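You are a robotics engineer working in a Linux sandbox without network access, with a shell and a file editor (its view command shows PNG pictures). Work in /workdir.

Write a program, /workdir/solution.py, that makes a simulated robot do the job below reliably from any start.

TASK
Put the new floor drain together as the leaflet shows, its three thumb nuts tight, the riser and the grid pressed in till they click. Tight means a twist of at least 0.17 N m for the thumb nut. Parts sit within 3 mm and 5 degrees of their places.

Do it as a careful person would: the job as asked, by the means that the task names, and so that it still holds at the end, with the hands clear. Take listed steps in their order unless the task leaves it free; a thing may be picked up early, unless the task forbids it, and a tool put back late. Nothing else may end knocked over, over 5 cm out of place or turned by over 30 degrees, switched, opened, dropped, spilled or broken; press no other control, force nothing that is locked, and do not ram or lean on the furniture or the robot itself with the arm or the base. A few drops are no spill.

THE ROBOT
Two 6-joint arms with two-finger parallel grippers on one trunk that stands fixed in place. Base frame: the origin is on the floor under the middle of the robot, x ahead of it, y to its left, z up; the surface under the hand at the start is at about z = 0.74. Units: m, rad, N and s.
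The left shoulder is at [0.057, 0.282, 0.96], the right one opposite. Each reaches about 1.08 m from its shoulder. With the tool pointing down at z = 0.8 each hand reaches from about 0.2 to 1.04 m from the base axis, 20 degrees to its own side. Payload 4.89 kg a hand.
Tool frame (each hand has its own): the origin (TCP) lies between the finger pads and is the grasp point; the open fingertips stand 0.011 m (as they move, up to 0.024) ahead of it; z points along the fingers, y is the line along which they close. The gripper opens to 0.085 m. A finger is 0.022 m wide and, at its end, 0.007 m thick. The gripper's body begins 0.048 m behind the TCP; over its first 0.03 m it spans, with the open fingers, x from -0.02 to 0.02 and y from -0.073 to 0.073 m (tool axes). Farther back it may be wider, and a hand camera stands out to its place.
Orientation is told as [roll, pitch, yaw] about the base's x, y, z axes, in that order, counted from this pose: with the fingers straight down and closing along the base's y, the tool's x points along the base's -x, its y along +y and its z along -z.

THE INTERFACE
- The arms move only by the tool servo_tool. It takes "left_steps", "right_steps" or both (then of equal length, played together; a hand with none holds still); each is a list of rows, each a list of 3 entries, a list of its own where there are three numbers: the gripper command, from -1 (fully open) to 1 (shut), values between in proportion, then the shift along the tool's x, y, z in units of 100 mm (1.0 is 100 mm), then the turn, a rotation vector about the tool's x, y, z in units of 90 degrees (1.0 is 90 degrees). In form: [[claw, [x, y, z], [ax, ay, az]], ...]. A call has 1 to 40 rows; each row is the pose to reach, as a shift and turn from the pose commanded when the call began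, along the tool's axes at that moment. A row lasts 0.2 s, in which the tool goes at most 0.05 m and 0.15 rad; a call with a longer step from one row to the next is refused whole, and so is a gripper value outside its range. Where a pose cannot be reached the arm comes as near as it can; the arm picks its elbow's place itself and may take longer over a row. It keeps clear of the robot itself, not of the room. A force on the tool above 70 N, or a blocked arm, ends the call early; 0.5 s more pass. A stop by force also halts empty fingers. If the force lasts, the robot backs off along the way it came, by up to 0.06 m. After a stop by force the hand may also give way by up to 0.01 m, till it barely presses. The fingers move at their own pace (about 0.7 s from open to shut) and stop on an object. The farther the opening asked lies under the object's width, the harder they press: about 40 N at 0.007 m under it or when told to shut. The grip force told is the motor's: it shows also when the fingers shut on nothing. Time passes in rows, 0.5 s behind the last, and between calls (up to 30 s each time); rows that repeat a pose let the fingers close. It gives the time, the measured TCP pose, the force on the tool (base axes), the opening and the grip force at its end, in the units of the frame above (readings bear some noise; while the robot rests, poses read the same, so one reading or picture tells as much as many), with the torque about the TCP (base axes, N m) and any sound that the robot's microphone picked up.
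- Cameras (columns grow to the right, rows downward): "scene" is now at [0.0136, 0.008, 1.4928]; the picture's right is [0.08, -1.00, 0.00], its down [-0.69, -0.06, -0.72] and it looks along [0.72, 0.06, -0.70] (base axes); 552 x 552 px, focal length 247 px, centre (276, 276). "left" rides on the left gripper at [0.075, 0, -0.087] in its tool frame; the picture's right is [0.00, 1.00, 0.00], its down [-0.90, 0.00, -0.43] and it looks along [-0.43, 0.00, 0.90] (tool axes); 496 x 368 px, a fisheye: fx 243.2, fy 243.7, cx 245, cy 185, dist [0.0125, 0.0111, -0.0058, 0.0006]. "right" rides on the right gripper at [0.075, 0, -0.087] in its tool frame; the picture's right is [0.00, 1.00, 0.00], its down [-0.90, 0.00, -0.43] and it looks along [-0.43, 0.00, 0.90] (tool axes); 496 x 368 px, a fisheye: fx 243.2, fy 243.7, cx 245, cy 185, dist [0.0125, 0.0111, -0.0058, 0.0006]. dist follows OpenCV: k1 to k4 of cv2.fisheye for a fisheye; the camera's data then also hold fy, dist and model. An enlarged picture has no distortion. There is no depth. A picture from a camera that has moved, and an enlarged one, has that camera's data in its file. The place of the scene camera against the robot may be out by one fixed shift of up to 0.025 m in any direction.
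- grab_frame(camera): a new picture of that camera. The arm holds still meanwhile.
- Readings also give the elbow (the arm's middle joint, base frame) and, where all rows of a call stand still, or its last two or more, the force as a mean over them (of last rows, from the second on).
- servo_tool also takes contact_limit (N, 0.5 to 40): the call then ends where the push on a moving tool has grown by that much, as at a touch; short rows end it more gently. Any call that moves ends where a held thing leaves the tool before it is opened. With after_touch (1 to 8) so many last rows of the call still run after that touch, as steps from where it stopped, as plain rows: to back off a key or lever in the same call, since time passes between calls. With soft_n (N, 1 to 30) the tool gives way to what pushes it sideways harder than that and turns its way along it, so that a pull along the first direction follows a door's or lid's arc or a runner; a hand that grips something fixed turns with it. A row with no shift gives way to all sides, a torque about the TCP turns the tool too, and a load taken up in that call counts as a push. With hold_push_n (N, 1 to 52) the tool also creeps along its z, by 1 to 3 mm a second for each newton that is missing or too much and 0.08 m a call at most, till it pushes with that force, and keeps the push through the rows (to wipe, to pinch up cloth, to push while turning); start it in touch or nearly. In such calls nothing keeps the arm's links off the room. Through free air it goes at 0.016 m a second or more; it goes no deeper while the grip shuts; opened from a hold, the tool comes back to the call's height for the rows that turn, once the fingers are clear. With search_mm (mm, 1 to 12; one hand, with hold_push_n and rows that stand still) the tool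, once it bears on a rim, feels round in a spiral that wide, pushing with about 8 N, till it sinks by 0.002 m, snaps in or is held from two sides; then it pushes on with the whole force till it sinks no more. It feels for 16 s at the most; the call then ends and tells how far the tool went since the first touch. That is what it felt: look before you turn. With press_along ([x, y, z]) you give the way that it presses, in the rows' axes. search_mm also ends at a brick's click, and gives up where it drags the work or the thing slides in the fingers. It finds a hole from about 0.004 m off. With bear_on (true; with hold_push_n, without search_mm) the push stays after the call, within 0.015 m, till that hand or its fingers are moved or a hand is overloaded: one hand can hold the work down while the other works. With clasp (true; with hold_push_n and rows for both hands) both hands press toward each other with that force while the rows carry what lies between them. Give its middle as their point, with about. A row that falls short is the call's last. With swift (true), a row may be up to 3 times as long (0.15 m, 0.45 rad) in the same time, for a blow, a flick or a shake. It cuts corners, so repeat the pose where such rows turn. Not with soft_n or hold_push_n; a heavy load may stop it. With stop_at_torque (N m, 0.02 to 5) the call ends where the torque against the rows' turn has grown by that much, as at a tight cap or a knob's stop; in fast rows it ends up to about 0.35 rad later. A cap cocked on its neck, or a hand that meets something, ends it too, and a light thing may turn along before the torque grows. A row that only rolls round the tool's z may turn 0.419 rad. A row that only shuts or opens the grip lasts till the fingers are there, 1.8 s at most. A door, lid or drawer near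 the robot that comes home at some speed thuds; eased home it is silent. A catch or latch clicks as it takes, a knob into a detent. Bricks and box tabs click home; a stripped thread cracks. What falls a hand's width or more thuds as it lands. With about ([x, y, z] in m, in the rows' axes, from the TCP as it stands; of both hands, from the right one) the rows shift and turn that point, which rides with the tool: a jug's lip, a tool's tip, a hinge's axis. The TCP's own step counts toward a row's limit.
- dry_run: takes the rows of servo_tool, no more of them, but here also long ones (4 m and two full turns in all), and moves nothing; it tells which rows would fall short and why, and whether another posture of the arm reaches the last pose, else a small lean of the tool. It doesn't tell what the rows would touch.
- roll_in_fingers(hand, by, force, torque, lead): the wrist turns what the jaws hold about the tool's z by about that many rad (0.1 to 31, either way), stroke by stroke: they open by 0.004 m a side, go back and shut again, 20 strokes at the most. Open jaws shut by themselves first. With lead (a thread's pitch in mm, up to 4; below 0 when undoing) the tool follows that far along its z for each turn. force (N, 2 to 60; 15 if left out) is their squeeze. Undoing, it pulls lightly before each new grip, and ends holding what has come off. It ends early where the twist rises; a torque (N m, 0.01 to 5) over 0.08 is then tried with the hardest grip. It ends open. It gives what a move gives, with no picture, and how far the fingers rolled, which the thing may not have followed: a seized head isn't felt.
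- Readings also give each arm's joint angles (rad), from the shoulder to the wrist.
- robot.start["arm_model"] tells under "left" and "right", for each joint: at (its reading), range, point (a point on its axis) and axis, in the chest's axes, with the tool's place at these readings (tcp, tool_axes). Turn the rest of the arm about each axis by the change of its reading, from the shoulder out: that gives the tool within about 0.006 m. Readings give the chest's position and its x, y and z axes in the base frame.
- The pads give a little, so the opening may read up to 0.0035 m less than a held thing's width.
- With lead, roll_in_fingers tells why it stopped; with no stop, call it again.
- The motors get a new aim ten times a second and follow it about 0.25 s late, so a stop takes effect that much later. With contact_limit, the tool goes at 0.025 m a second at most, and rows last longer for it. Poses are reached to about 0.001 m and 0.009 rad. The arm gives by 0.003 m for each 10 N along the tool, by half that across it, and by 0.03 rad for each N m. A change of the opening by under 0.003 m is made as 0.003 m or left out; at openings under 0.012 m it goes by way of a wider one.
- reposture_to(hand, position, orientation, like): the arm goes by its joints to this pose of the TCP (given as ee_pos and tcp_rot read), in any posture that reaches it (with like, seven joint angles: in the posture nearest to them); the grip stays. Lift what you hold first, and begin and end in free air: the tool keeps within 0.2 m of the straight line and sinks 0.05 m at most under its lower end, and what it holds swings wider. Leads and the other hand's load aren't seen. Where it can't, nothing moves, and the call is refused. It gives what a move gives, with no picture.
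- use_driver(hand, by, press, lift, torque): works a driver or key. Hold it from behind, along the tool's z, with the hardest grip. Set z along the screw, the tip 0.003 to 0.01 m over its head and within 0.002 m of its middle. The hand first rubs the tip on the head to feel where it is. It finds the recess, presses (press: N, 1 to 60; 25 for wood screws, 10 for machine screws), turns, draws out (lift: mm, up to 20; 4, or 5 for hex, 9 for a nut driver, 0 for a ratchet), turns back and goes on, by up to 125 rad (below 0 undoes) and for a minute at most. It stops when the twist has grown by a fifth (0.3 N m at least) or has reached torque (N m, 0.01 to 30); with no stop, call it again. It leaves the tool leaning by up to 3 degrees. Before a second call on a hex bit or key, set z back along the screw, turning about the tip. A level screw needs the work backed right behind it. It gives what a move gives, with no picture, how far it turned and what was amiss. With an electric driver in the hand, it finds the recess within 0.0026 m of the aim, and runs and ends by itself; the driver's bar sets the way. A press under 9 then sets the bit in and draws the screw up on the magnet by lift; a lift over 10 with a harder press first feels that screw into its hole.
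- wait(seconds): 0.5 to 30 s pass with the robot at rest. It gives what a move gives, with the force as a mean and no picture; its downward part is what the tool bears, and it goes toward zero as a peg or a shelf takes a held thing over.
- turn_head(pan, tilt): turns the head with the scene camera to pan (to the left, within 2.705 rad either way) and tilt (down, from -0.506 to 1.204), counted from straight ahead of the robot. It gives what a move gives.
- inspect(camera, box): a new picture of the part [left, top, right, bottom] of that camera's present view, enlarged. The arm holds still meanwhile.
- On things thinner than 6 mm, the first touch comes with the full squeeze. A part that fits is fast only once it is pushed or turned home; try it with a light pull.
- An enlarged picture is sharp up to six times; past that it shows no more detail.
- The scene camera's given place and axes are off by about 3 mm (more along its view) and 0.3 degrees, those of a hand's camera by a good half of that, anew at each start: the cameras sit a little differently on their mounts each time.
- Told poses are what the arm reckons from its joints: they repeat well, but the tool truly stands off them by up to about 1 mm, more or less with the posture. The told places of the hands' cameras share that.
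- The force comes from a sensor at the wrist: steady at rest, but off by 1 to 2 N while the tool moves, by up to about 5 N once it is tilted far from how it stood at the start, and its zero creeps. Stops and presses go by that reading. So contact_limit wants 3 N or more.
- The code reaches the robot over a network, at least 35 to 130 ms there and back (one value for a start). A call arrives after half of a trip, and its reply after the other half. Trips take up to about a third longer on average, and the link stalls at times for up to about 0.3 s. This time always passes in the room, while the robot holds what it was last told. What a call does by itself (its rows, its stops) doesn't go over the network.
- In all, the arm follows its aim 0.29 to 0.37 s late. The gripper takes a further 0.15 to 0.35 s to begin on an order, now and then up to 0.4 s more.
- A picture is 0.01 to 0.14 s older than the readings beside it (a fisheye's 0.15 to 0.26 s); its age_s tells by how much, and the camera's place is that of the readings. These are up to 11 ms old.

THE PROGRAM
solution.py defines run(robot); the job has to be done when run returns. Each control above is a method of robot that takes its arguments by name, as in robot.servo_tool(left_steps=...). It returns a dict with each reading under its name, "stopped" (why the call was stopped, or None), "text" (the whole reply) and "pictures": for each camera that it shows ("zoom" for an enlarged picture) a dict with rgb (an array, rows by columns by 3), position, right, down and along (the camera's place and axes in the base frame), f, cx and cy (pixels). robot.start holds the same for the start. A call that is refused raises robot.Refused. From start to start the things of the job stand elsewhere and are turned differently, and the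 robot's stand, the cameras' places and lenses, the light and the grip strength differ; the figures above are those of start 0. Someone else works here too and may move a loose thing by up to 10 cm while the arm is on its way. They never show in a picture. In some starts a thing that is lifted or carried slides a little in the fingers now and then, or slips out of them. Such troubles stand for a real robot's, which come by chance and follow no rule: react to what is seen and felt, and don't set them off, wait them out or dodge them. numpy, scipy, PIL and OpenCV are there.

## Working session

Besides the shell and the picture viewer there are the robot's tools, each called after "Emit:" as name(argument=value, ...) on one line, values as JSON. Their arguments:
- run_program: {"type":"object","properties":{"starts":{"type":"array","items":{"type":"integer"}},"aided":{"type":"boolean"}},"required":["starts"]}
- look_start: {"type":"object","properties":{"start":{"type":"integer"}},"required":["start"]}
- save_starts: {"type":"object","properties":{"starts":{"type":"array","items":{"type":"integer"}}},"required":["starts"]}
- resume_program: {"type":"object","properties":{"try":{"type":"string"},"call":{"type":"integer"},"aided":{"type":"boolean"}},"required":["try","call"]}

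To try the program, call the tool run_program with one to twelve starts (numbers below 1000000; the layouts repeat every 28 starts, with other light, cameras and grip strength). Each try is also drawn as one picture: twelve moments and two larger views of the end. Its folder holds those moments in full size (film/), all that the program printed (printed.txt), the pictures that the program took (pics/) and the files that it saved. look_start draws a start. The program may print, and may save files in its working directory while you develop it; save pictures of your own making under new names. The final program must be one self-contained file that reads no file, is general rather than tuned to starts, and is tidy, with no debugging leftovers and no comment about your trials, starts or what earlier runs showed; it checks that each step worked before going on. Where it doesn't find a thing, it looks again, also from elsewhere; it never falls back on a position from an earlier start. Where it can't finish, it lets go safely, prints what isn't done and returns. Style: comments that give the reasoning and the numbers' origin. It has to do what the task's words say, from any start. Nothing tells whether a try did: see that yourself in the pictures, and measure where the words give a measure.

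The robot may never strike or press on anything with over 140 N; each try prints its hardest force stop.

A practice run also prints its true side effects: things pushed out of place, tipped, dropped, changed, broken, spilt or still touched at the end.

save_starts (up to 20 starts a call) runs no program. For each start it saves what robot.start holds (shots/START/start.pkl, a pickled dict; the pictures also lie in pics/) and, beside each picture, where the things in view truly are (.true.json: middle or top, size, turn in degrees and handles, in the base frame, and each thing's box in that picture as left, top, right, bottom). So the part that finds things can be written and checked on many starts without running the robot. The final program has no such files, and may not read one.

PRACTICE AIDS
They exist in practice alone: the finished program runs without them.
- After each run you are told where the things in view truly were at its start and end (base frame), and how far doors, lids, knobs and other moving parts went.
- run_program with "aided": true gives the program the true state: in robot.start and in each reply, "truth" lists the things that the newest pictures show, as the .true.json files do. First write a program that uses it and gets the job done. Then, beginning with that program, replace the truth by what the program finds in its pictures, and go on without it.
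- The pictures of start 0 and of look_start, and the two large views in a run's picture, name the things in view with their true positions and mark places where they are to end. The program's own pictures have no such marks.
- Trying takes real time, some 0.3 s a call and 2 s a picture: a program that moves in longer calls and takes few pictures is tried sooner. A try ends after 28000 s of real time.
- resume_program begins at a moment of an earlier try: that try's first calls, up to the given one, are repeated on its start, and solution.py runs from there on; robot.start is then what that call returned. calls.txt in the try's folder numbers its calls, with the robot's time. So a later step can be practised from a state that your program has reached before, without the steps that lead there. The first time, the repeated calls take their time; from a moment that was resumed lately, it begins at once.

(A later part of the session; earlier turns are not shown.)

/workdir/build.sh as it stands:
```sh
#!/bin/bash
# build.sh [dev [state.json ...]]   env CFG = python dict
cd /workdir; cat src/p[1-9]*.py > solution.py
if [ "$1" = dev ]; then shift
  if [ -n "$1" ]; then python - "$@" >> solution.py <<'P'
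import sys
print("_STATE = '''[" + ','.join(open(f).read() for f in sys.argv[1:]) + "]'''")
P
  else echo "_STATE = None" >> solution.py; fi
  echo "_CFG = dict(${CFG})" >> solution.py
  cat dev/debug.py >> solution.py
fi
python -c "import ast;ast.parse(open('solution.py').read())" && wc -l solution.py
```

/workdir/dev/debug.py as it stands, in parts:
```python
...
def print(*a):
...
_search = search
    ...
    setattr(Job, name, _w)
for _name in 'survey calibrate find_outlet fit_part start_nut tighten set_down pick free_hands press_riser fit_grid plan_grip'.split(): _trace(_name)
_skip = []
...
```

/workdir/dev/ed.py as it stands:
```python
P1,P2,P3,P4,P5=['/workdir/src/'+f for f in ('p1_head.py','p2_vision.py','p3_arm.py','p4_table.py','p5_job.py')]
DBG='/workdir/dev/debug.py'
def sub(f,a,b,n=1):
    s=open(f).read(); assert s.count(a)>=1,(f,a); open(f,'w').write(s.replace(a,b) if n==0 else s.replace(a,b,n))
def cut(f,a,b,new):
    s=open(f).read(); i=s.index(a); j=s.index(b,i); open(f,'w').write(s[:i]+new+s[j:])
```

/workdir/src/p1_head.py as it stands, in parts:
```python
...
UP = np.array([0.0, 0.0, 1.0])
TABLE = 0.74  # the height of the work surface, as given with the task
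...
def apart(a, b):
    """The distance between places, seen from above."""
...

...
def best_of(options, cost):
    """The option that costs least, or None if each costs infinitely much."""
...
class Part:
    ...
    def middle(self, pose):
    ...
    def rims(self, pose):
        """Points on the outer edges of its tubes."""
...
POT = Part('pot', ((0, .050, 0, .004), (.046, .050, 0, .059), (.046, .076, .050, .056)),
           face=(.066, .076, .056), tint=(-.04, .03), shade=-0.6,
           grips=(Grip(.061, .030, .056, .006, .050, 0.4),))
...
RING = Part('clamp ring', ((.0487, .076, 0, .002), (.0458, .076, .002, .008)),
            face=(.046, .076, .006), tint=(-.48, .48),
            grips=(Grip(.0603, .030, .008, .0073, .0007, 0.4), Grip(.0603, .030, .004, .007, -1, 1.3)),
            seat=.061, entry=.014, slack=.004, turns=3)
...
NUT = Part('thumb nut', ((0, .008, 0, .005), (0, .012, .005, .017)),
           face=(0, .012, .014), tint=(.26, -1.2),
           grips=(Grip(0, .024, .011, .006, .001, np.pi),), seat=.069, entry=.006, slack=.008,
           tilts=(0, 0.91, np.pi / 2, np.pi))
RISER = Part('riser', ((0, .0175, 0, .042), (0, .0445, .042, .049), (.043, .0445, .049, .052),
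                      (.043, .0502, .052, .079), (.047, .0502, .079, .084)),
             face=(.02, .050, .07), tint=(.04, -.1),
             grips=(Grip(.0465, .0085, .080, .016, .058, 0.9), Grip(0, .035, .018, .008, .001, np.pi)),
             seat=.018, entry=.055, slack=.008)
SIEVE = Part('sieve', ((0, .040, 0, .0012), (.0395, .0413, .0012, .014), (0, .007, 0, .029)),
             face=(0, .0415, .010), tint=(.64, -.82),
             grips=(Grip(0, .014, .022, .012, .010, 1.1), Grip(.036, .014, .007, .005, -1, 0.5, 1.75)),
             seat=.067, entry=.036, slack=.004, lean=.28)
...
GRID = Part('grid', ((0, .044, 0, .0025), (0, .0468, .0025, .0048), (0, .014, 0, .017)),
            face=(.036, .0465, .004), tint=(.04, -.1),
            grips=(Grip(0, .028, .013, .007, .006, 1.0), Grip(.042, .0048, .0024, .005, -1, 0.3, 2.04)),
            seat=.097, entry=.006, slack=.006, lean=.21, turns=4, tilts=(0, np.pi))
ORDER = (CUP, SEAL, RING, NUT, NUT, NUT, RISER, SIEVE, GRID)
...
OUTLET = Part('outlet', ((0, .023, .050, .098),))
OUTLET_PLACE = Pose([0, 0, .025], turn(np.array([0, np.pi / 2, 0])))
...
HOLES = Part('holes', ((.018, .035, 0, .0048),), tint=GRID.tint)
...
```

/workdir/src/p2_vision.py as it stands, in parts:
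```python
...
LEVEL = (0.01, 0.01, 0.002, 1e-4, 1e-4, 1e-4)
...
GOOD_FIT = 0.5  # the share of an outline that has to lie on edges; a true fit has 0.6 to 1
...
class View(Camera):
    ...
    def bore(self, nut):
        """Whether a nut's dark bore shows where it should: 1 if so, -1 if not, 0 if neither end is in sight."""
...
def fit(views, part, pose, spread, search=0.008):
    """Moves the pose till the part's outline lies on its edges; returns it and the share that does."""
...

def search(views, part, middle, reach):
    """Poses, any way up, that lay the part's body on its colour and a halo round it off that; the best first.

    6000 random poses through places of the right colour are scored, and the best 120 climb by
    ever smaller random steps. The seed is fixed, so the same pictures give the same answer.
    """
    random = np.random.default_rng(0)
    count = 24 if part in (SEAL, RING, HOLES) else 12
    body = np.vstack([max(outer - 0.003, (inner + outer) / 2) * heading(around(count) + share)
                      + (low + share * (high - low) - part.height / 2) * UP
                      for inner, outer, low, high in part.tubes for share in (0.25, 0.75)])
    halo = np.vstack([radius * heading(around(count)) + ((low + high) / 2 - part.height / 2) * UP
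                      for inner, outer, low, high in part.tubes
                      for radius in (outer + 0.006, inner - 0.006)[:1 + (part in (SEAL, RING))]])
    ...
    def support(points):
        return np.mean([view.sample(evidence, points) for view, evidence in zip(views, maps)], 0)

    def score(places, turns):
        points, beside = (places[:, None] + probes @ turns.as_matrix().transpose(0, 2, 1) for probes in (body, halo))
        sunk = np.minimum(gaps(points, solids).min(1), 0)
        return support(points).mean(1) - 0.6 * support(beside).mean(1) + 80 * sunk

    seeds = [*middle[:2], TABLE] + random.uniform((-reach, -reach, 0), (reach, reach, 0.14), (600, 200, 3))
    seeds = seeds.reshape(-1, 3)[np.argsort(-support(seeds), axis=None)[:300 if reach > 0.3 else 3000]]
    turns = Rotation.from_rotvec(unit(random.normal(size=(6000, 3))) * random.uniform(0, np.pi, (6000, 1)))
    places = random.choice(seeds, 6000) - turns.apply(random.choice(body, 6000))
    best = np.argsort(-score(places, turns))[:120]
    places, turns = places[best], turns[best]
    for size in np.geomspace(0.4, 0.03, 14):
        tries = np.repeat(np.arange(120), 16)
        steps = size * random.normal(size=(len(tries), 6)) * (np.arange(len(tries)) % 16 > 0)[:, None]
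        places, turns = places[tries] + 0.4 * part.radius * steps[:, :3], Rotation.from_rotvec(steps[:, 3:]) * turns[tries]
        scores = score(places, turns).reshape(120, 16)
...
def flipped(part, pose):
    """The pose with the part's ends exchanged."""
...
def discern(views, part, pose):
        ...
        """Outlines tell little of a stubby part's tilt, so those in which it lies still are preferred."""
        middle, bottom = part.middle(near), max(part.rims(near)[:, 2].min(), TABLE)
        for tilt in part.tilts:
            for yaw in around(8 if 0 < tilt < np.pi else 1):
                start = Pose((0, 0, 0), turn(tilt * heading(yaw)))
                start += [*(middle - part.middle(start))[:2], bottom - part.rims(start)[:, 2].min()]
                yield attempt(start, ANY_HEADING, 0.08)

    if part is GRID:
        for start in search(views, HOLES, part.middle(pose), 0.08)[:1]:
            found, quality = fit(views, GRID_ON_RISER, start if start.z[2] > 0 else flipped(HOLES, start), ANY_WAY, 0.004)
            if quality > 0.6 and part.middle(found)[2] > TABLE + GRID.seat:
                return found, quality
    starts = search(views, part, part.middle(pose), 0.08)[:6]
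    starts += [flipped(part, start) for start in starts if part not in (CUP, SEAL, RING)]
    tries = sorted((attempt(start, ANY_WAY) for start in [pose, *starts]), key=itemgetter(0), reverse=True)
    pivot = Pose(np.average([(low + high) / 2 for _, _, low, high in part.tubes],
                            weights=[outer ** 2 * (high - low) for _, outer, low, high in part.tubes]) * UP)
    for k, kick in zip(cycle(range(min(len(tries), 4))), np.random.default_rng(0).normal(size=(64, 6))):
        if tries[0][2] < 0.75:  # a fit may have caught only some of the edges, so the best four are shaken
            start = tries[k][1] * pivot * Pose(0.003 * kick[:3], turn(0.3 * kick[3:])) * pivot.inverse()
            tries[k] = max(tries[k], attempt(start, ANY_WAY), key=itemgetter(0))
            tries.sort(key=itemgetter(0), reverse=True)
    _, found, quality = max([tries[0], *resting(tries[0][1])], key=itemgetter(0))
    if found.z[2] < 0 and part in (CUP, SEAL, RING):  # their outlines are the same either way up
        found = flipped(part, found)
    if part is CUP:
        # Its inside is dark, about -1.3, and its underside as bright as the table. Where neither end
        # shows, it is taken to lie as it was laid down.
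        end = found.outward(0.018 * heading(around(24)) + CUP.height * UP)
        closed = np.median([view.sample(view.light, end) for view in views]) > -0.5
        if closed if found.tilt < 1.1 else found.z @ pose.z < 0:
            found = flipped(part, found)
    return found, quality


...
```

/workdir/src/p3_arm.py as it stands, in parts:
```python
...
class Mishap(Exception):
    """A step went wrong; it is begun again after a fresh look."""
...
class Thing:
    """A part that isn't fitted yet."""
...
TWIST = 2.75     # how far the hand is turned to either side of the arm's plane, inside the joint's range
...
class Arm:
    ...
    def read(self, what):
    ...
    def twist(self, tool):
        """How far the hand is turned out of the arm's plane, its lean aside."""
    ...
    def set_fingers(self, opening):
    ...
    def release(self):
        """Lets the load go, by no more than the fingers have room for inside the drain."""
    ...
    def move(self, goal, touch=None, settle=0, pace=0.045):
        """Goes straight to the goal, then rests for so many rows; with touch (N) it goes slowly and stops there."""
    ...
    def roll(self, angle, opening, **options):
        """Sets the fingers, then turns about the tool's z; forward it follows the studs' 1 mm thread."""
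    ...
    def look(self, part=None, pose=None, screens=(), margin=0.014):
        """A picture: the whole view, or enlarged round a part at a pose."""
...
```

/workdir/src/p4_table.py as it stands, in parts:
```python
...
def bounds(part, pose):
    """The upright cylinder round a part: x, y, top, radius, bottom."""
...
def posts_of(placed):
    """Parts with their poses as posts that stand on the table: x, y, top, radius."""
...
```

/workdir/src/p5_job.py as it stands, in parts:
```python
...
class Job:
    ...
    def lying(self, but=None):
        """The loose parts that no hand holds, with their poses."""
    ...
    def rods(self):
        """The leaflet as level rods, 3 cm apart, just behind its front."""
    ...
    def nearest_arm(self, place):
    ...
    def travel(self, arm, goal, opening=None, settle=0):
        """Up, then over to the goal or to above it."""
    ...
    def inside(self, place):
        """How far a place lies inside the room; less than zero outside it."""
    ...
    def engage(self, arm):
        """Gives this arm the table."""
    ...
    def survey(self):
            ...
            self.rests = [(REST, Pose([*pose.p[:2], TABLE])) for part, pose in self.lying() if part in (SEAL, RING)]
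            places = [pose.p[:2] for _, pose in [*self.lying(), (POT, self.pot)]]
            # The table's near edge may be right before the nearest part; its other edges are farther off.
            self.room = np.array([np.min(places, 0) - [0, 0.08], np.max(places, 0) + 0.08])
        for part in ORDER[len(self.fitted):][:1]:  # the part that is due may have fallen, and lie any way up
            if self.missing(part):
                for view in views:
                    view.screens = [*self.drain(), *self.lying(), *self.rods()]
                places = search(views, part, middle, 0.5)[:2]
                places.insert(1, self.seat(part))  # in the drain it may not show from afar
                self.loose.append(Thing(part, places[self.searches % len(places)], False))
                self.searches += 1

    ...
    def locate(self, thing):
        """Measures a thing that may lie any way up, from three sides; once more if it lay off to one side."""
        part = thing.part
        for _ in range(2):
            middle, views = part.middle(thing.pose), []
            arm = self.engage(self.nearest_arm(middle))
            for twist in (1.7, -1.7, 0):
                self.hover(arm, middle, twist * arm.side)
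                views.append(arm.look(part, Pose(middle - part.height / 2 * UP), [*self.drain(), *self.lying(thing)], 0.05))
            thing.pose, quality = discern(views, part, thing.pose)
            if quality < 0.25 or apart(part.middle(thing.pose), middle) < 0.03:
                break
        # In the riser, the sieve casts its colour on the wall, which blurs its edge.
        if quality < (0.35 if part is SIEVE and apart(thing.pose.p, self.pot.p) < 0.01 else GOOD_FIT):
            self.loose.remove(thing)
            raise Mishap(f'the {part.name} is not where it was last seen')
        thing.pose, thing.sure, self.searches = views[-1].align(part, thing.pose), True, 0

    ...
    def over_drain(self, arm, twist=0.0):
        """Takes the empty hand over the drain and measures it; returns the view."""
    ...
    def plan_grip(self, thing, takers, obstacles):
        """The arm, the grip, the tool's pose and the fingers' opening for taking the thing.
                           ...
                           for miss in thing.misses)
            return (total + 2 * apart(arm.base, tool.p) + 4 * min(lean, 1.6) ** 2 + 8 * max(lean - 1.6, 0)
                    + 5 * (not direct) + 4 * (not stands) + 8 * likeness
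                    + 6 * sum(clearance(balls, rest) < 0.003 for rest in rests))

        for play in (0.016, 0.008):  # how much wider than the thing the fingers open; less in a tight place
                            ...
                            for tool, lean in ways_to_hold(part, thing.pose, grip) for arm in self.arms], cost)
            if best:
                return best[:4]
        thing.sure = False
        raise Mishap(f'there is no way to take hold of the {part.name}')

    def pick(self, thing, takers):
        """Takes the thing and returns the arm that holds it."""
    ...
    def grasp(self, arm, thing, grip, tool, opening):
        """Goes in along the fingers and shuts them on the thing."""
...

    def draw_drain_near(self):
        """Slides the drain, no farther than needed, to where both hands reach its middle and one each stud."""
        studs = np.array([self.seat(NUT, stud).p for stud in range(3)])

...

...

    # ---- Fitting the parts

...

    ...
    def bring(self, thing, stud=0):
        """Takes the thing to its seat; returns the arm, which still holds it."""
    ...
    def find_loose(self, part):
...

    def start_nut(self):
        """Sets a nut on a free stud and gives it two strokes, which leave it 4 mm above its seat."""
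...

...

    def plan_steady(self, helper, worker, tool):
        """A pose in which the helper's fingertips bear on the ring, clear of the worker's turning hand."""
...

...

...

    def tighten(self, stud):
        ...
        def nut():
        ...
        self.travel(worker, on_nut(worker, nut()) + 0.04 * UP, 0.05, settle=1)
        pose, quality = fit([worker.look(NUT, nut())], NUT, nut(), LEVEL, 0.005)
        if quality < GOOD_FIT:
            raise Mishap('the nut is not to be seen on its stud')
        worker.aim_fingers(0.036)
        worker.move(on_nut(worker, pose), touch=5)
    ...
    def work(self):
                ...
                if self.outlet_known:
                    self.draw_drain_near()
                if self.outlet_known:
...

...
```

```bash
cd /workdir; python - <<'E'
exec(open('/workdir/dev/ed.py').read())
# search in a box
sub(P2,'''def search(views, part, middle, reach):
    """Poses, any way up, that lay the part's body on its colour and a halo round it off that; the best first.

    6000 random poses through places of the right colour are scored, and the best 120 climb by
    ever smaller random steps. The seed is fixed, so the same pictures give the same answer.
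    """''','''def search(views, part, box):
    """Poses, any way up, that lay the part's body on its colour and a halo round it off that; the best first.

    The box gives the least and the greatest x and y. 6000 random poses through places of the right
    colour are scored, and the best 120 climb by ever smaller random steps. The seed is fixed, so the
    same pictures give the same answer.
    """''')
sub(P2,'''    seeds = [*middle[:2], TABLE] + random.uniform((-reach, -reach, 0), (reach, reach, 0.14), (600, 200, 3))
    seeds = seeds.reshape(-1, 3)[np.argsort(-support(seeds), axis=None)[:300 if reach > 0.3 else 3000]]
''','''    seeds = random.uniform((*box[0], TABLE), (*box[1], TABLE + 0.14), (600, 200, 3))
    seeds = seeds.reshape(-1, 3)[np.argsort(-support(seeds), axis=None)[:300 if apart(*box) > 0.3 else 3000]]
''')
sub(P2,'''    if part is GRID:
        for start in search(views, HOLES, part.middle(pose), 0.08)[:1]:''','''    box = part.middle(pose)[:2] + [[-0.08], [0.08]]
    if part is GRID:
        for start in search(views, HOLES, box)[:1]:''')
sub(P2,"search(views, part, part.middle(pose), 0.08)[:6]","search(views, part, box)[:6]")
sub(P2,'''            found = flipped(part, found)
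    return found, quality


def leaflet_face''','''            found = flipped(part, found)
    return found + max(TABLE - part.rims(found)[:, 2].min(), 0) * UP, quality


def leaflet_face''')
sub(P5,'''                places = search(views, part, middle, 0.5)[:2]
                places.insert(1, self.seat(part))  # in the drain it may not show from afar
''','''                places = search(views, part, self.room + [[-0.06], [0.06]])[:2]
                # In the drain or under its flange, it may not show from afar.
                places[1:1] = [self.seat(part, stud) for stud in range(ORDER.count(part))]
''')
sub(P5,'''        # In the riser, the sieve casts its colour on the wall, which blurs its edge.
        if quality < (0.35 if part is SIEVE and apart(thing.pose.p, self.pot.p) < 0.01 else GOOD_FIT):
            self.loose.remove(thing)
            raise Mishap(f'the {part.name} is not where it was last seen')
''','''        # The sieve casts its colour on the riser's wall, which blurs its edge; a nut on its side glints.
        blurred = part is SIEVE and apart(thing.pose.p, self.pot.p) < 0.01
        if quality < (0.35 if blurred else 0.42 if part is NUT else GOOD_FIT):
            self.loose.remove(thing)
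            if quality > 0.1:
                self.make_room(thing)
            raise Mishap(f'the {part.name} is not where it was last seen')
''')
sub(P5,'''            if best:
                return best[:4]
        thing.sure = False
        raise Mishap(f'there is no way to take hold of the {part.name}')
''','''            if best:
                return best[:4]
        thing.sure = False
        self.make_room(thing)
        raise Mishap(f'there is no way to take hold of the {part.name}')
''')
cut(P5,'''    def draw_drain_near(self):''','''    # ---- Fitting the parts''','''    def make_room(self, thing):
        """Slides the drain away from a thing that lies on the table so near that the flange covers it."""
        x, y, _, radius, bottom = bounds(thing.part, thing.pose)
        if bottom < TABLE + 0.01 and POT.tubes[0][1] < apart(np.array([x, y]), self.pot.p) < radius + 0.11:
            self.slide_drain(thing)

    def slide_drain(self, crowded=None):
        """Slides the drain, no farther than needed, to where both hands reach its middle and one each stud.

        From a crowded thing it has to keep 6 cm beyond its rim, too.
        """
        studs = np.array([self.seat(NUT, stud).p for stud in range(3)])

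        def shortfall(shift):
            room = apart(crowded.pose.p, self.pot.p + shift) - POT.radius - crowded.part.radius if crowded else 1
            return (sum(max(apart(arm.base, self.pot.p + shift) - 0.895, 0) for arm in self.arms)
                    + sum(max(min(apart(arm.base, stud) for arm in self.arms) - 0.895, 0) for stud in studs + shift)
                    + max(0.06 - room, 0))

        def cost(shift):
            path = body + np.linspace(0.1, 1, 10)[:, None, None] * [*shift, 0]
            gap = np.min(apart(path[..., None, :], posts) - path[..., 3:] - posts[:, 3], initial=1.0)
            if gap < 0.006 or self.inside(self.pot.p + shift) < min(self.inside(self.pot.p), 0.03):
                return np.inf
            return np.linalg.norm(shift) + 8 * shortfall(shift) + 2 * max(0.025 - gap, 0)

        if shortfall(0) < 0.008 or self.drags == 5:
            return
        posts = posts_of(self.lying(crowded) + self.rests)
        body = posts_of([(POT, self.pot), (OUTLET, self.pot * OUTLET_PLACE)])
        shift = best_of([np.array([x, y, 0]) for x, y in product(np.arange(-0.15, 0.151, 0.005), repeat=2)], cost)
        if shift is None or shortfall(shift) > shortfall(0) - 0.005:
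            return
        self.drags += 1
        self.over_drain(self.engage(self.nearest_arm(self.pot.p)))
        handle = Thing(*((RISER, self.seat(RISER)) if RISER in self.fitted else (POT, self.pot)))
        passed = [(part, pose + -share * shift) for part, pose in self.lying() + self.rods() for share in (0, 0.5, 1)]
        arm, grip, tool, opening = self.plan_grip(handle, self.arms, passed + self.studs())
        self.travel(self.engage(arm), tool + -0.03 * tool.z)
        self.grasp(arm, handle, grip, tool, opening)
        arm.move(tool + shift + 0.001 * UP, pace=0.008)
        self.pot += shift
        arm.release()
        self.over_drain(arm)

''')
sub(P5,"self.draw_drain_near()","self.slide_drain()")
cut(P5,'''    def start_nut(self):''','''    def plan_steady(self''','''    def count_started(self, thing, stud):
        self.loose.remove(thing)
        self.fitted.append(NUT)
        self.lifts[stud] = 0.004

    def sight_nut(self, arm, stud):
        """Measures a started nut; one that isn't upright on its stud counts as loose again."""
        expected = self.seat(NUT, stud) + self.lifts[stud] * UP
        view = arm.look(NUT, expected)
        pose, quality = fit([view], NUT, expected, LEVEL, 0.005)
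        print('nut on stud', round(quality, 2), round(apart(pose.p, expected.p) * 1e3, 1), round(view.bore(pose), 2))
        if quality < GOOD_FIT or apart(pose.p, expected.p) > 0.005 or view.bore(pose) < -0.5:
            self.lifts[stud] = None
            self.fitted.remove(NUT)
            self.loose.append(Thing(NUT, expected, False))
            raise Mishap('a nut is not to be seen on its stud')
        return pose

    def start_nut(self):
        """Sets a nut on a free stud and gives it two strokes, which leave it 4 mm above its seat."""
        def effort(thing, stud):
            seat = self.seat(NUT, stud).p
            beyond = min(max(apart(arm.base, thing.pose.p), 0.89) + max(apart(arm.base, seat), 0.89) for arm in self.arms)
            return apart(thing.pose.p, seat) + 10 * beyond

        free = [stud for stud in range(3) if self.lifts[stud] is None]
        thing, stud = min(product(self.find_loose(NUT), free), key=lambda pair: effort(*pair))
        if thing.pose.p[2] > TABLE + RING.seat and thing.pose.tilt < 0.15:
            self.over_drain(self.engage(self.leader))
            if apart(thing.pose.p, self.seat(NUT, stud).p) < 0.007:  # beside the stud it would be 11 mm off
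                return self.count_started(thing, stud)
        arm = self.bring(thing, stud)
        arm.load = None
        self.count_started(thing, stud)
        arm.roll(arm.twist(arm.tool) - TWIST, 0.034)
        arm.roll(2 * TWIST, 0.019, stop_at_torque=0.06)
        arm.set_fingers(0.034)
        self.over_drain(arm)  # the light pot may have swung round the stud
        self.sight_nut(arm, stud)

''')
sub(P5,'''        pose, quality = fit([worker.look(NUT, nut())], NUT, nut(), LEVEL, 0.005)
        if quality < GOOD_FIT:
            raise Mishap('the nut is not to be seen on its stud')
''','''        pose = self.sight_nut(worker, stud)
''')
sub(DBG,'''def search(views, part, middle, reach):
    out = _search(views, part, middle, reach)
    if reach > 0.3:''','''def search(views, part, box):
    out = _search(views, part, box)
    if apart(*box) > 0.3:''')
sub(DBG,"press_riser fit_grid plan_grip'","press_riser fit_grid plan_grip make_room'")
E
grep -n "search(" dev/*.py | head; grep -n "draw_drain" src/* dev/*.py; ls runs/029_start57/state* runs/029_start58/state* runs/029_start60/state*;  ./sm 029_start60 | tail -22 | head -12; ./sm 029_start58 | tail -30 | head -12
```

```text
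dev/debug.py:70:def search(views, part, box):
dev/debug.py:71:    out = _search(views, part, box)
runs/029_start57/state_040.json
runs/029_start57/state_079.json
runs/029_start57/state_105.json
runs/029_start57/state_154.json
runs/029_start57/state_168.json
runs/029_start57/state_187.json
runs/029_start57/state_228.json
runs/029_start57/state_241.json
runs/029_start57/state_260.json
runs/029_start57/state_280.json
runs/029_start57/state_292.json
runs/029_start57/state_311.json
runs/029_start57/state_335.json
runs/029_start57/state_346.json
runs/029_start57/state_365.json
runs/029_start57/state_389.json
runs/029_start57/state_412.json
runs/029_start57/state_431.json
runs/029_start57/state_444.json
runs/029_start57/state_471.json
runs/029_start57/state_488.json
runs/029_start57/state_505.json
runs/029_start57/state_522.json
runs/029_start57/state_539.json
runs/029_start57/state_556.json
runs/029_start57/state_573.json
runs/029_start57/state_590.json
runs/029_start58/state_028.json
runs/029_start58/state_052.json
runs/029_start58/state_071.json
runs/029_start58/state_095.json
runs/029_start58/state_104.json
runs/029_start58/state_123.json
runs/029_start58/state_148.json
runs/029_start58/state_162.json
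runs/029_start58/state_185.json
runs/029_start58/state_199.json
runs/029_start58/state_213.json
runs/029_start58/state_227.json
runs/029_start58/state_244.json
runs/029_start58/state_280.json
runs/029_start58/state_290.json
runs/029_start58/state_309.json
runs/029_start58/state_324.json
runs/029_start58/state_343.json
runs/029_start58/state_367.json
runs/029_start58/state_382.json
runs/029_start58/state_402.json
runs/029_start58/state_419.json
runs/029_start58/state_443.json
runs/029_start58/state_460.json
runs/029_start58/state_477.json
runs/029_start58/state_494.json
runs/029_start58/state_518.json
runs/029_start58/state_542.json
runs/029_start58/state_559.json
runs/029_start60/state_028.json
runs/029_start60/state_043.json
runs/029_start60/state_062.json
runs/029_start60/state_084.json
runs/029_start60/state_097.json
runs/029_start60/state_116.json
runs/029_start60/state_153.json
runs/029_start60/state_167.json
runs/029_start60/state_193.json
runs/029_start60/state_215.json
runs/029_start60/state_229.json
runs/029_start60/state_248.json
runs/029_start60/state_256.json
runs/029_start60/state_283.json
runs/029_start60/state_306.json
runs/029_start60/state_323.json
runs/029_start60/state_342.json
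runs/029_start60/state_359.json
runs/029_start60/state_376.json
runs/029_start60/state_393.json
runs/029_start60/state_410.json
runs/029_start60/state_427.json
runs/029_start60/state_444.json
runs/029_start60/state_461.json
runs/029_start60/state_478.json
518 d275 nut q=0.83 [0.686,0.004,0.746] tilt=0.0 err [0.1 0.2 -1.1] tilt 0
538 d283 nut q=0.87 [0.685,0.005,0.748] tilt=0.0 err [-0.5 1.1 0.2] tilt 0  plan r0 0.0/0.0 560 slide [-0.9 -0.3 -0. ] 0.74 564 gap 4.9 572 pull 3.0  plan l0 0.0/0.0
614 DROP nut near 0.071
651 d342 nut q=0.17 [0.891,-0.057,0.760] tilt=57.3 err [195. -1.2 -60.9] tilt 0
651 LA: the nut is not where it was last seen.
691 d359 nut q=0.15 [0.483,-0.403,0.752] tilt=57.3 err [-141.2 -236.4 4.4] tilt 0
691 LA: the nut is not where it was last seen.
731 d376 nut q=0.01 [0.538,0.031,0.752] tilt=90.0 err [-157.6 87.6 -68.5] tilt 0
731 LA: the nut is not where it was last seen.
773 d393 nut q=0.19 [0.506,-0.412,0.819] tilt=57.3 err [-118.1 -245.7 71.4] tilt 0
773 LA: the nut is not where it was last seen.
815 d410 nut q=0.00 [0.535,-0.113,0.752] tilt=90.0 err [-89.6 53.9 4. ] tilt 0
401 LA: the pot is not where it was.
432 outlet -7 -98.0  plan l0 0.1/0.0 454 gap 12.2 462 gap 11.7 469 gap -0.9
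489 d280 ring q=0.86 [0.720,-0.015,0.804] tilt=0.0 err [1.3 -0.7 -0.2] tilt 0  plan r0 0.0/0.0
502 DROP nut low
536 d309 nut q=0.79 [0.664,-0.169,0.749] tilt=0.0 err [0.9 -0.8 1.3] tilt 0  plan l0 0.0/0.0
557 DROP nut near 0.115
592 d343 nut q=0.86 [0.605,0.000,0.748] tilt=0.0 err [0.1 -0.3 -0. ] tilt 0  plan r0 0.0/0.0 614 slide [-0.1 -0.1 -0. ] 0.75 619 gap 3.0 624 pull 2.5  plan r0 0.0/0.0
663 DROP nut near 0.080
701 d402 nut q=0.18 [0.723,-0.087,0.752] tilt=90.0 err [2.6 -5.6 0.3] tilt 90
701 LA: the nut is not where it was last seen.
735 d419 nut q=0.18 [0.517,-0.527,0.752] tilt=90.0 err [-203.8 -445.4 0.5] tilt 90
735 LA: the nut is not where it was last seen.
```

```bash
cd /workdir; CFG="until='riser'" ./build.sh dev runs/029_start57/state_471.json runs/029_start58/state_382.json runs/029_start60/state_323.json; grep -n "^471 \|^470 " runs/029_start57/calls.txt runs/029_start57/log.txt | cut -c1-150 | head -4; head -3 runs/029_start57/calls.txt | cut -c1-150
```

```text
1928 solution.py
runs/029_start57/calls.txt:470:470 862.7 s servo_tool
runs/029_start57/calls.txt:471:471 862.8 s inspect
runs/029_start57/log.txt:665:470 t=862.7 l travel<hover<locate p=[0.8499, 0.038, 0.9635] r=[0.0, 0.0, -0.3] F=[0.0, 0.7, 0.3] Mz=0.0 w=0.0853 g=0.0   
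runs/029_start57/log.txt:666:471 inspect left locate<work<_run_code
1 2.1 s servo_tool
2 3.8 s servo_tool
3 3.9 s grab_frame
```

Emit:
resume_program(try="029_start57", call=471, aided=true)

```text
start 57: the program ran to its end; ended at 1469 s after 289 calls; force stops 0; side effects: none; picture: runs/030_start57/film.png
truly, at the start (base frame, m): drain pot middle [0.863, 0.062, 0.777], turned -90.0 degrees; trap cup middle [1.04, 0.004, 0.762], turned -44.0 degrees; flange seal middle [0.928, -0.163, 0.754], turned -97.0 degrees; clamp ring middle [0.902, 0.372, 0.756], turned -64.0 degrees; hair sieve middle [1.078, 0.265, 0.754], turned -14.0 degrees; thumb nut middle [0.942, 0.175, 0.748], turned -96.0 degrees; thumb nut middle [0.808, 0.199, 0.748], turned 2.0 degrees; thumb nut middle [0.722, 0.132, 0.748], turned -173.0 degrees; drain riser middle [0.759, -0.166, 0.782], turned 114.0 degrees; drain grid middle [0.86, -0.368, 0.748], turned 120.0 degrees
truly, at the end (base frame, m): drain pot middle [0.787, 0.063, 0.777], turned -95.0 degrees; trap cup middle [0.776, 0.064, 0.766], turned -1.0 degrees; clamp ring middle [0.776, 0.064, 0.805], turned -95.0 degrees; hair sieve middle [1.078, 0.265, 0.754], turned -14.0 degrees; thumb nut middle [0.803, 0.006, 0.817], turned -177.0 degrees; thumb nut middle [0.813, 0.117, 0.817], turned 94.0 degrees; thumb nut middle [0.712, 0.07, 0.817], turned 38.0 degrees; drain riser middle [0.776, 0.064, 0.8], turned 89.0 degrees; drain grid middle [0.86, -0.368, 0.748], turned 120.0 degrees; ring rest middle [0.902, 0.372, 0.746], turned -64.0 degrees
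1469.2 The drain is put together.
```

Emit:
resume_program(try="029_start58", call=382, aided=true)

```text
start 58: the program ran to its end; ended at 1215 s after 263 calls; force stops 0; side effects: none; picture: runs/031_start58/film.png
truly, at the start (base frame, m): drain pot middle [0.74, -0.019, 0.777], turned -102.0 degrees; trap cup middle [0.917, -0.099, 0.762], turned -80.0 degrees; flange seal middle [0.871, -0.232, 0.754], turned -77.0 degrees; clamp ring middle [0.71, 0.256, 0.756], turned -95.0 degrees; hair sieve middle [1.018, 0.203, 0.754], turned 79.0 degrees; thumb nut middle [0.629, 0.113, 0.748], turned 129.0 degrees; thumb nut middle [0.665, -0.169, 0.748], turned 80.0 degrees; thumb nut middle [0.835, 0.144, 0.748], turned -4.0 degrees; drain riser middle [0.677, -0.27, 0.782], turned -157.0 degrees; drain grid middle [0.68, -0.467, 0.748], turned -91.0 degrees; ring rest middle [0.71, 0.256, 0.746], turned -95.0 degrees; seal rest middle [0.871, -0.232, 0.746], turned -77.0 degrees
truly, at the end (base frame, m): drain pot middle [0.731, 0.058, 0.777], turned -103.0 degrees; trap cup middle [0.72, 0.062, 0.766], turned 27.0 degrees; clamp ring middle [0.72, 0.061, 0.805], turned -103.0 degrees; hair sieve middle [1.018, 0.203, 0.754], turned 79.0 degrees; thumb nut middle [0.658, 0.076, 0.817], turned -40.0 degrees; thumb nut middle [0.738, 0.0, 0.817], turned 1.0 degrees; thumb nut middle [0.764, 0.107, 0.817], turned 154.0 degrees; drain riser middle [0.72, 0.061, 0.8], turned -90.0 degrees; drain grid middle [0.68, -0.467, 0.748], turned -91.0 degrees; ring rest middle [0.71, 0.256, 0.746], turned -95.0 degrees
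1214.9 The drain is put together.
```

Emit:
resume_program(try="029_start60", call=323, aided=true)

```text
start 60: the program ran to its end; ended at 1013 s after 176 calls; force stops 0; side effects: drain nut1 on the floor; picture: runs/032_start60/film.png
truly, at the start (base frame, m): drain pot middle [0.769, -0.06, 0.777], turned -90.0 degrees; trap cup middle [0.62, -0.099, 0.762], turned -9.0 degrees; flange seal middle [0.858, -0.304, 0.754], turned -63.0 degrees; clamp ring middle [0.838, 0.232, 0.756], turned -90.0 degrees; hair sieve middle [0.922, -0.061, 0.754], turned -101.0 degrees; thumb nut middle [0.685, 0.072, 0.748], turned 156.0 degrees; thumb nut middle [0.625, -0.167, 0.748], turned 101.0 degrees; thumb nut middle [0.646, 0.005, 0.748], turned -21.0 degrees; drain riser middle [0.679, -0.272, 0.782], turned -127.0 degrees; drain grid middle [0.672, -0.461, 0.748], turned 147.0 degrees; ring rest middle [0.838, 0.232, 0.746], turned -90.0 degrees
truly, at the end (base frame, m): drain pot middle [0.771, -0.06, 0.777], turned -94.0 degrees; trap cup middle [0.76, -0.06, 0.766], turned 2.0 degrees; clamp ring middle [0.76, -0.06, 0.805], turned -94.0 degrees; hair sieve middle [0.922, -0.061, 0.754], turned -101.0 degrees; thumb nut middle [0.625, -0.167, 0.748], turned 101.0 degrees; thumb nut middle [0.696, -0.056, 0.821], turned 78.0 degrees; drain riser middle [0.679, -0.272, 0.782], turned -127.0 degrees; drain grid middle [0.672, -0.461, 0.748], turned 147.0 degrees; seal rest middle [0.859, -0.305, 0.746], turned -63.0 degrees; ring rest middle [0.838, 0.232, 0.746], turned -90.0 degrees
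1013.0 Not done: start a thumb nut, start a thumb nut, tighten a thumb nut, tighten a thumb nut, tighten a thumb nut, fit the riser, press the riser in, fit the sieve, press the grid in.
```

```bash
cd /workdir; X="offsets" ./sm 030_start57 | cut -c1-150; X="offsets" ./sm 031_start58 | cut -c1-150 | head -30
```

```text
0 >> 474 free_hands
867 >> 475 survey
893 d491 nut q=0.69 [0.921,0.015,0.752] tilt=90.0 err [-0.3 1.2 0. ] tilt 90
893 >> 491 start_nut
893 >> 491 pick nut
893 >> 491 make_room nut  plan l0 0.0/0.0
916 LA: there is no way to take hold of the nut.
916 >> 502 free_hands
920 >> 504 survey
945 d520 nut q=0.69 [0.921,0.015,0.752] tilt=90.0 err [-0.1 1.1 0. ] tilt 90
945 >> 520 start_nut
945 >> 520 pick nut  plan l0 0.2/1.6
960 >> 525 set_down left
989 d542 nut q=0.64 [0.889,0.168,0.751] tilt=52.1 err [-0.2 0.9 0.6] tilt 52
989 >> 542 pick nut  plan l0 0.0/0.9
1007 >> 547 set_down left
1030 d560 nut q=0.89 [0.889,0.184,0.748] tilt=0.0 err [-0.4 0.9 0.5] tilt 0
1030 >> 560 pick nut  plan l0 0.0/0.0 1046 slide [0.3 0.4 -0. ] 0.74 1050 gap 5.8 1055 pull 3.7
1075 nut on stud 0.92 0.6 1.0
1075 >> 583 tighten 0
1091 nut on stud 0.9 1.9 1.0 1145 torque 0.29
1157 >> 614 tighten 1
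1171 nut on stud 0.91 10.9 1.0
1171 LA: a nut is not to be seen on its stud.
1171 >> 622 free_hands
1182 >> 627 survey
1208 d643 nut q=0.80 [0.713,0.058,0.818] tilt=0.0 err [-0.2 0.1 -1. ] tilt 1
1208 >> 643 start_nut
1212 >> 645 pick nut  plan l0 0.0/0.0 1225 slide [-0.2 0.2 0. ] 0.74 1229 gap 5.6 1235 pull 2.8
1254 nut on stud 0.83 0.4 1.0
1254 >> 668 tighten 1
1271 nut on stud 0.87 0.7 1.0 1317 torque 0.31
1329 >> 698 tighten 2
1342 nut on stud 0.9 1.0 1.0 1385 torque 0.32
1396 >> 725 fit_part riser
1396 >> 725 pick riser  plan r0 0.0/0.0 1418 gap 1.5
1437 d749 riser q=0.57 [0.775,0.065,0.801] tilt=0.0 err [-0.3 0.6 0.3] tilt 0
1456 >> 751 press_riser
1463 riser pressed -0.2
1469 The drain is put together.

0 >> 385 free_hands
677 >> 389 survey
702 d405 nut q=0.11 [0.727,-0.091,0.752] tilt=90.0 err [6.9 -9.4 0. ] tilt 90
702 >> 405 make_room nut  plan r0 0.0/0.0
725 LA: the nut is not where it was last seen.
725 >> 416 free_hands
728 >> 417 survey
753 d433 nut q=0.01 [0.539,0.039,0.753] tilt=90.0 err [-117.3 -28.7 -68. ] tilt 0
753 LA: the nut is not where it was last seen.
753 >> 433 free_hands
764 >> 434 survey
790 d450 nut q=0.62 [0.721,-0.081,0.753] tilt=86.0 err [0.5 0.3 1.3] tilt 90
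790 >> 450 start_nut
790 >> 450 pick nut  plan l0 0.0/0.0 816 slide [-0. -0.6 0. ] 0.72 820 gap 5.2 827 pull 2.5
844 nut on stud 0.77 0.1 1.0
844 >> 477 start_nut
844 >> 477 pick nut  plan r0 0.2/1.3
856 >> 483 set_down right
882 d496 nut q=0.86 [0.721,-0.1,0.748] tilt=0.0 err [1.2 -1. 0.7] tilt 0
882 >> 496 pick nut  plan r0 0.0/0.0 900 slide [-0. -0.6 -0. ] 0.72 905 gap 4.3 910 pull 2.7
927 nut on stud 0.94 0.3 1.0
927 >> 521 tighten 0
937 nut on stud 0.91 0.8 1.0 981 torque 0.27
992 >> 549 tighten 1
1007 nut on stud 0.93 1.5 1.0 1053 torque 0.29
1066 >> 578 tighten 2
1079 nut on stud 0.92 1.4 1.0 1125 torque 0.3
1135 >> 605 fit_part riser
1135 >> 605 pick riser  plan r0 0.0/0.0  plan r0 0.0/0.0 1163 gap 2.0
```

```bash
cd /workdir; CFG="" ./build.sh dev
```

```text
1928 solution.py
```

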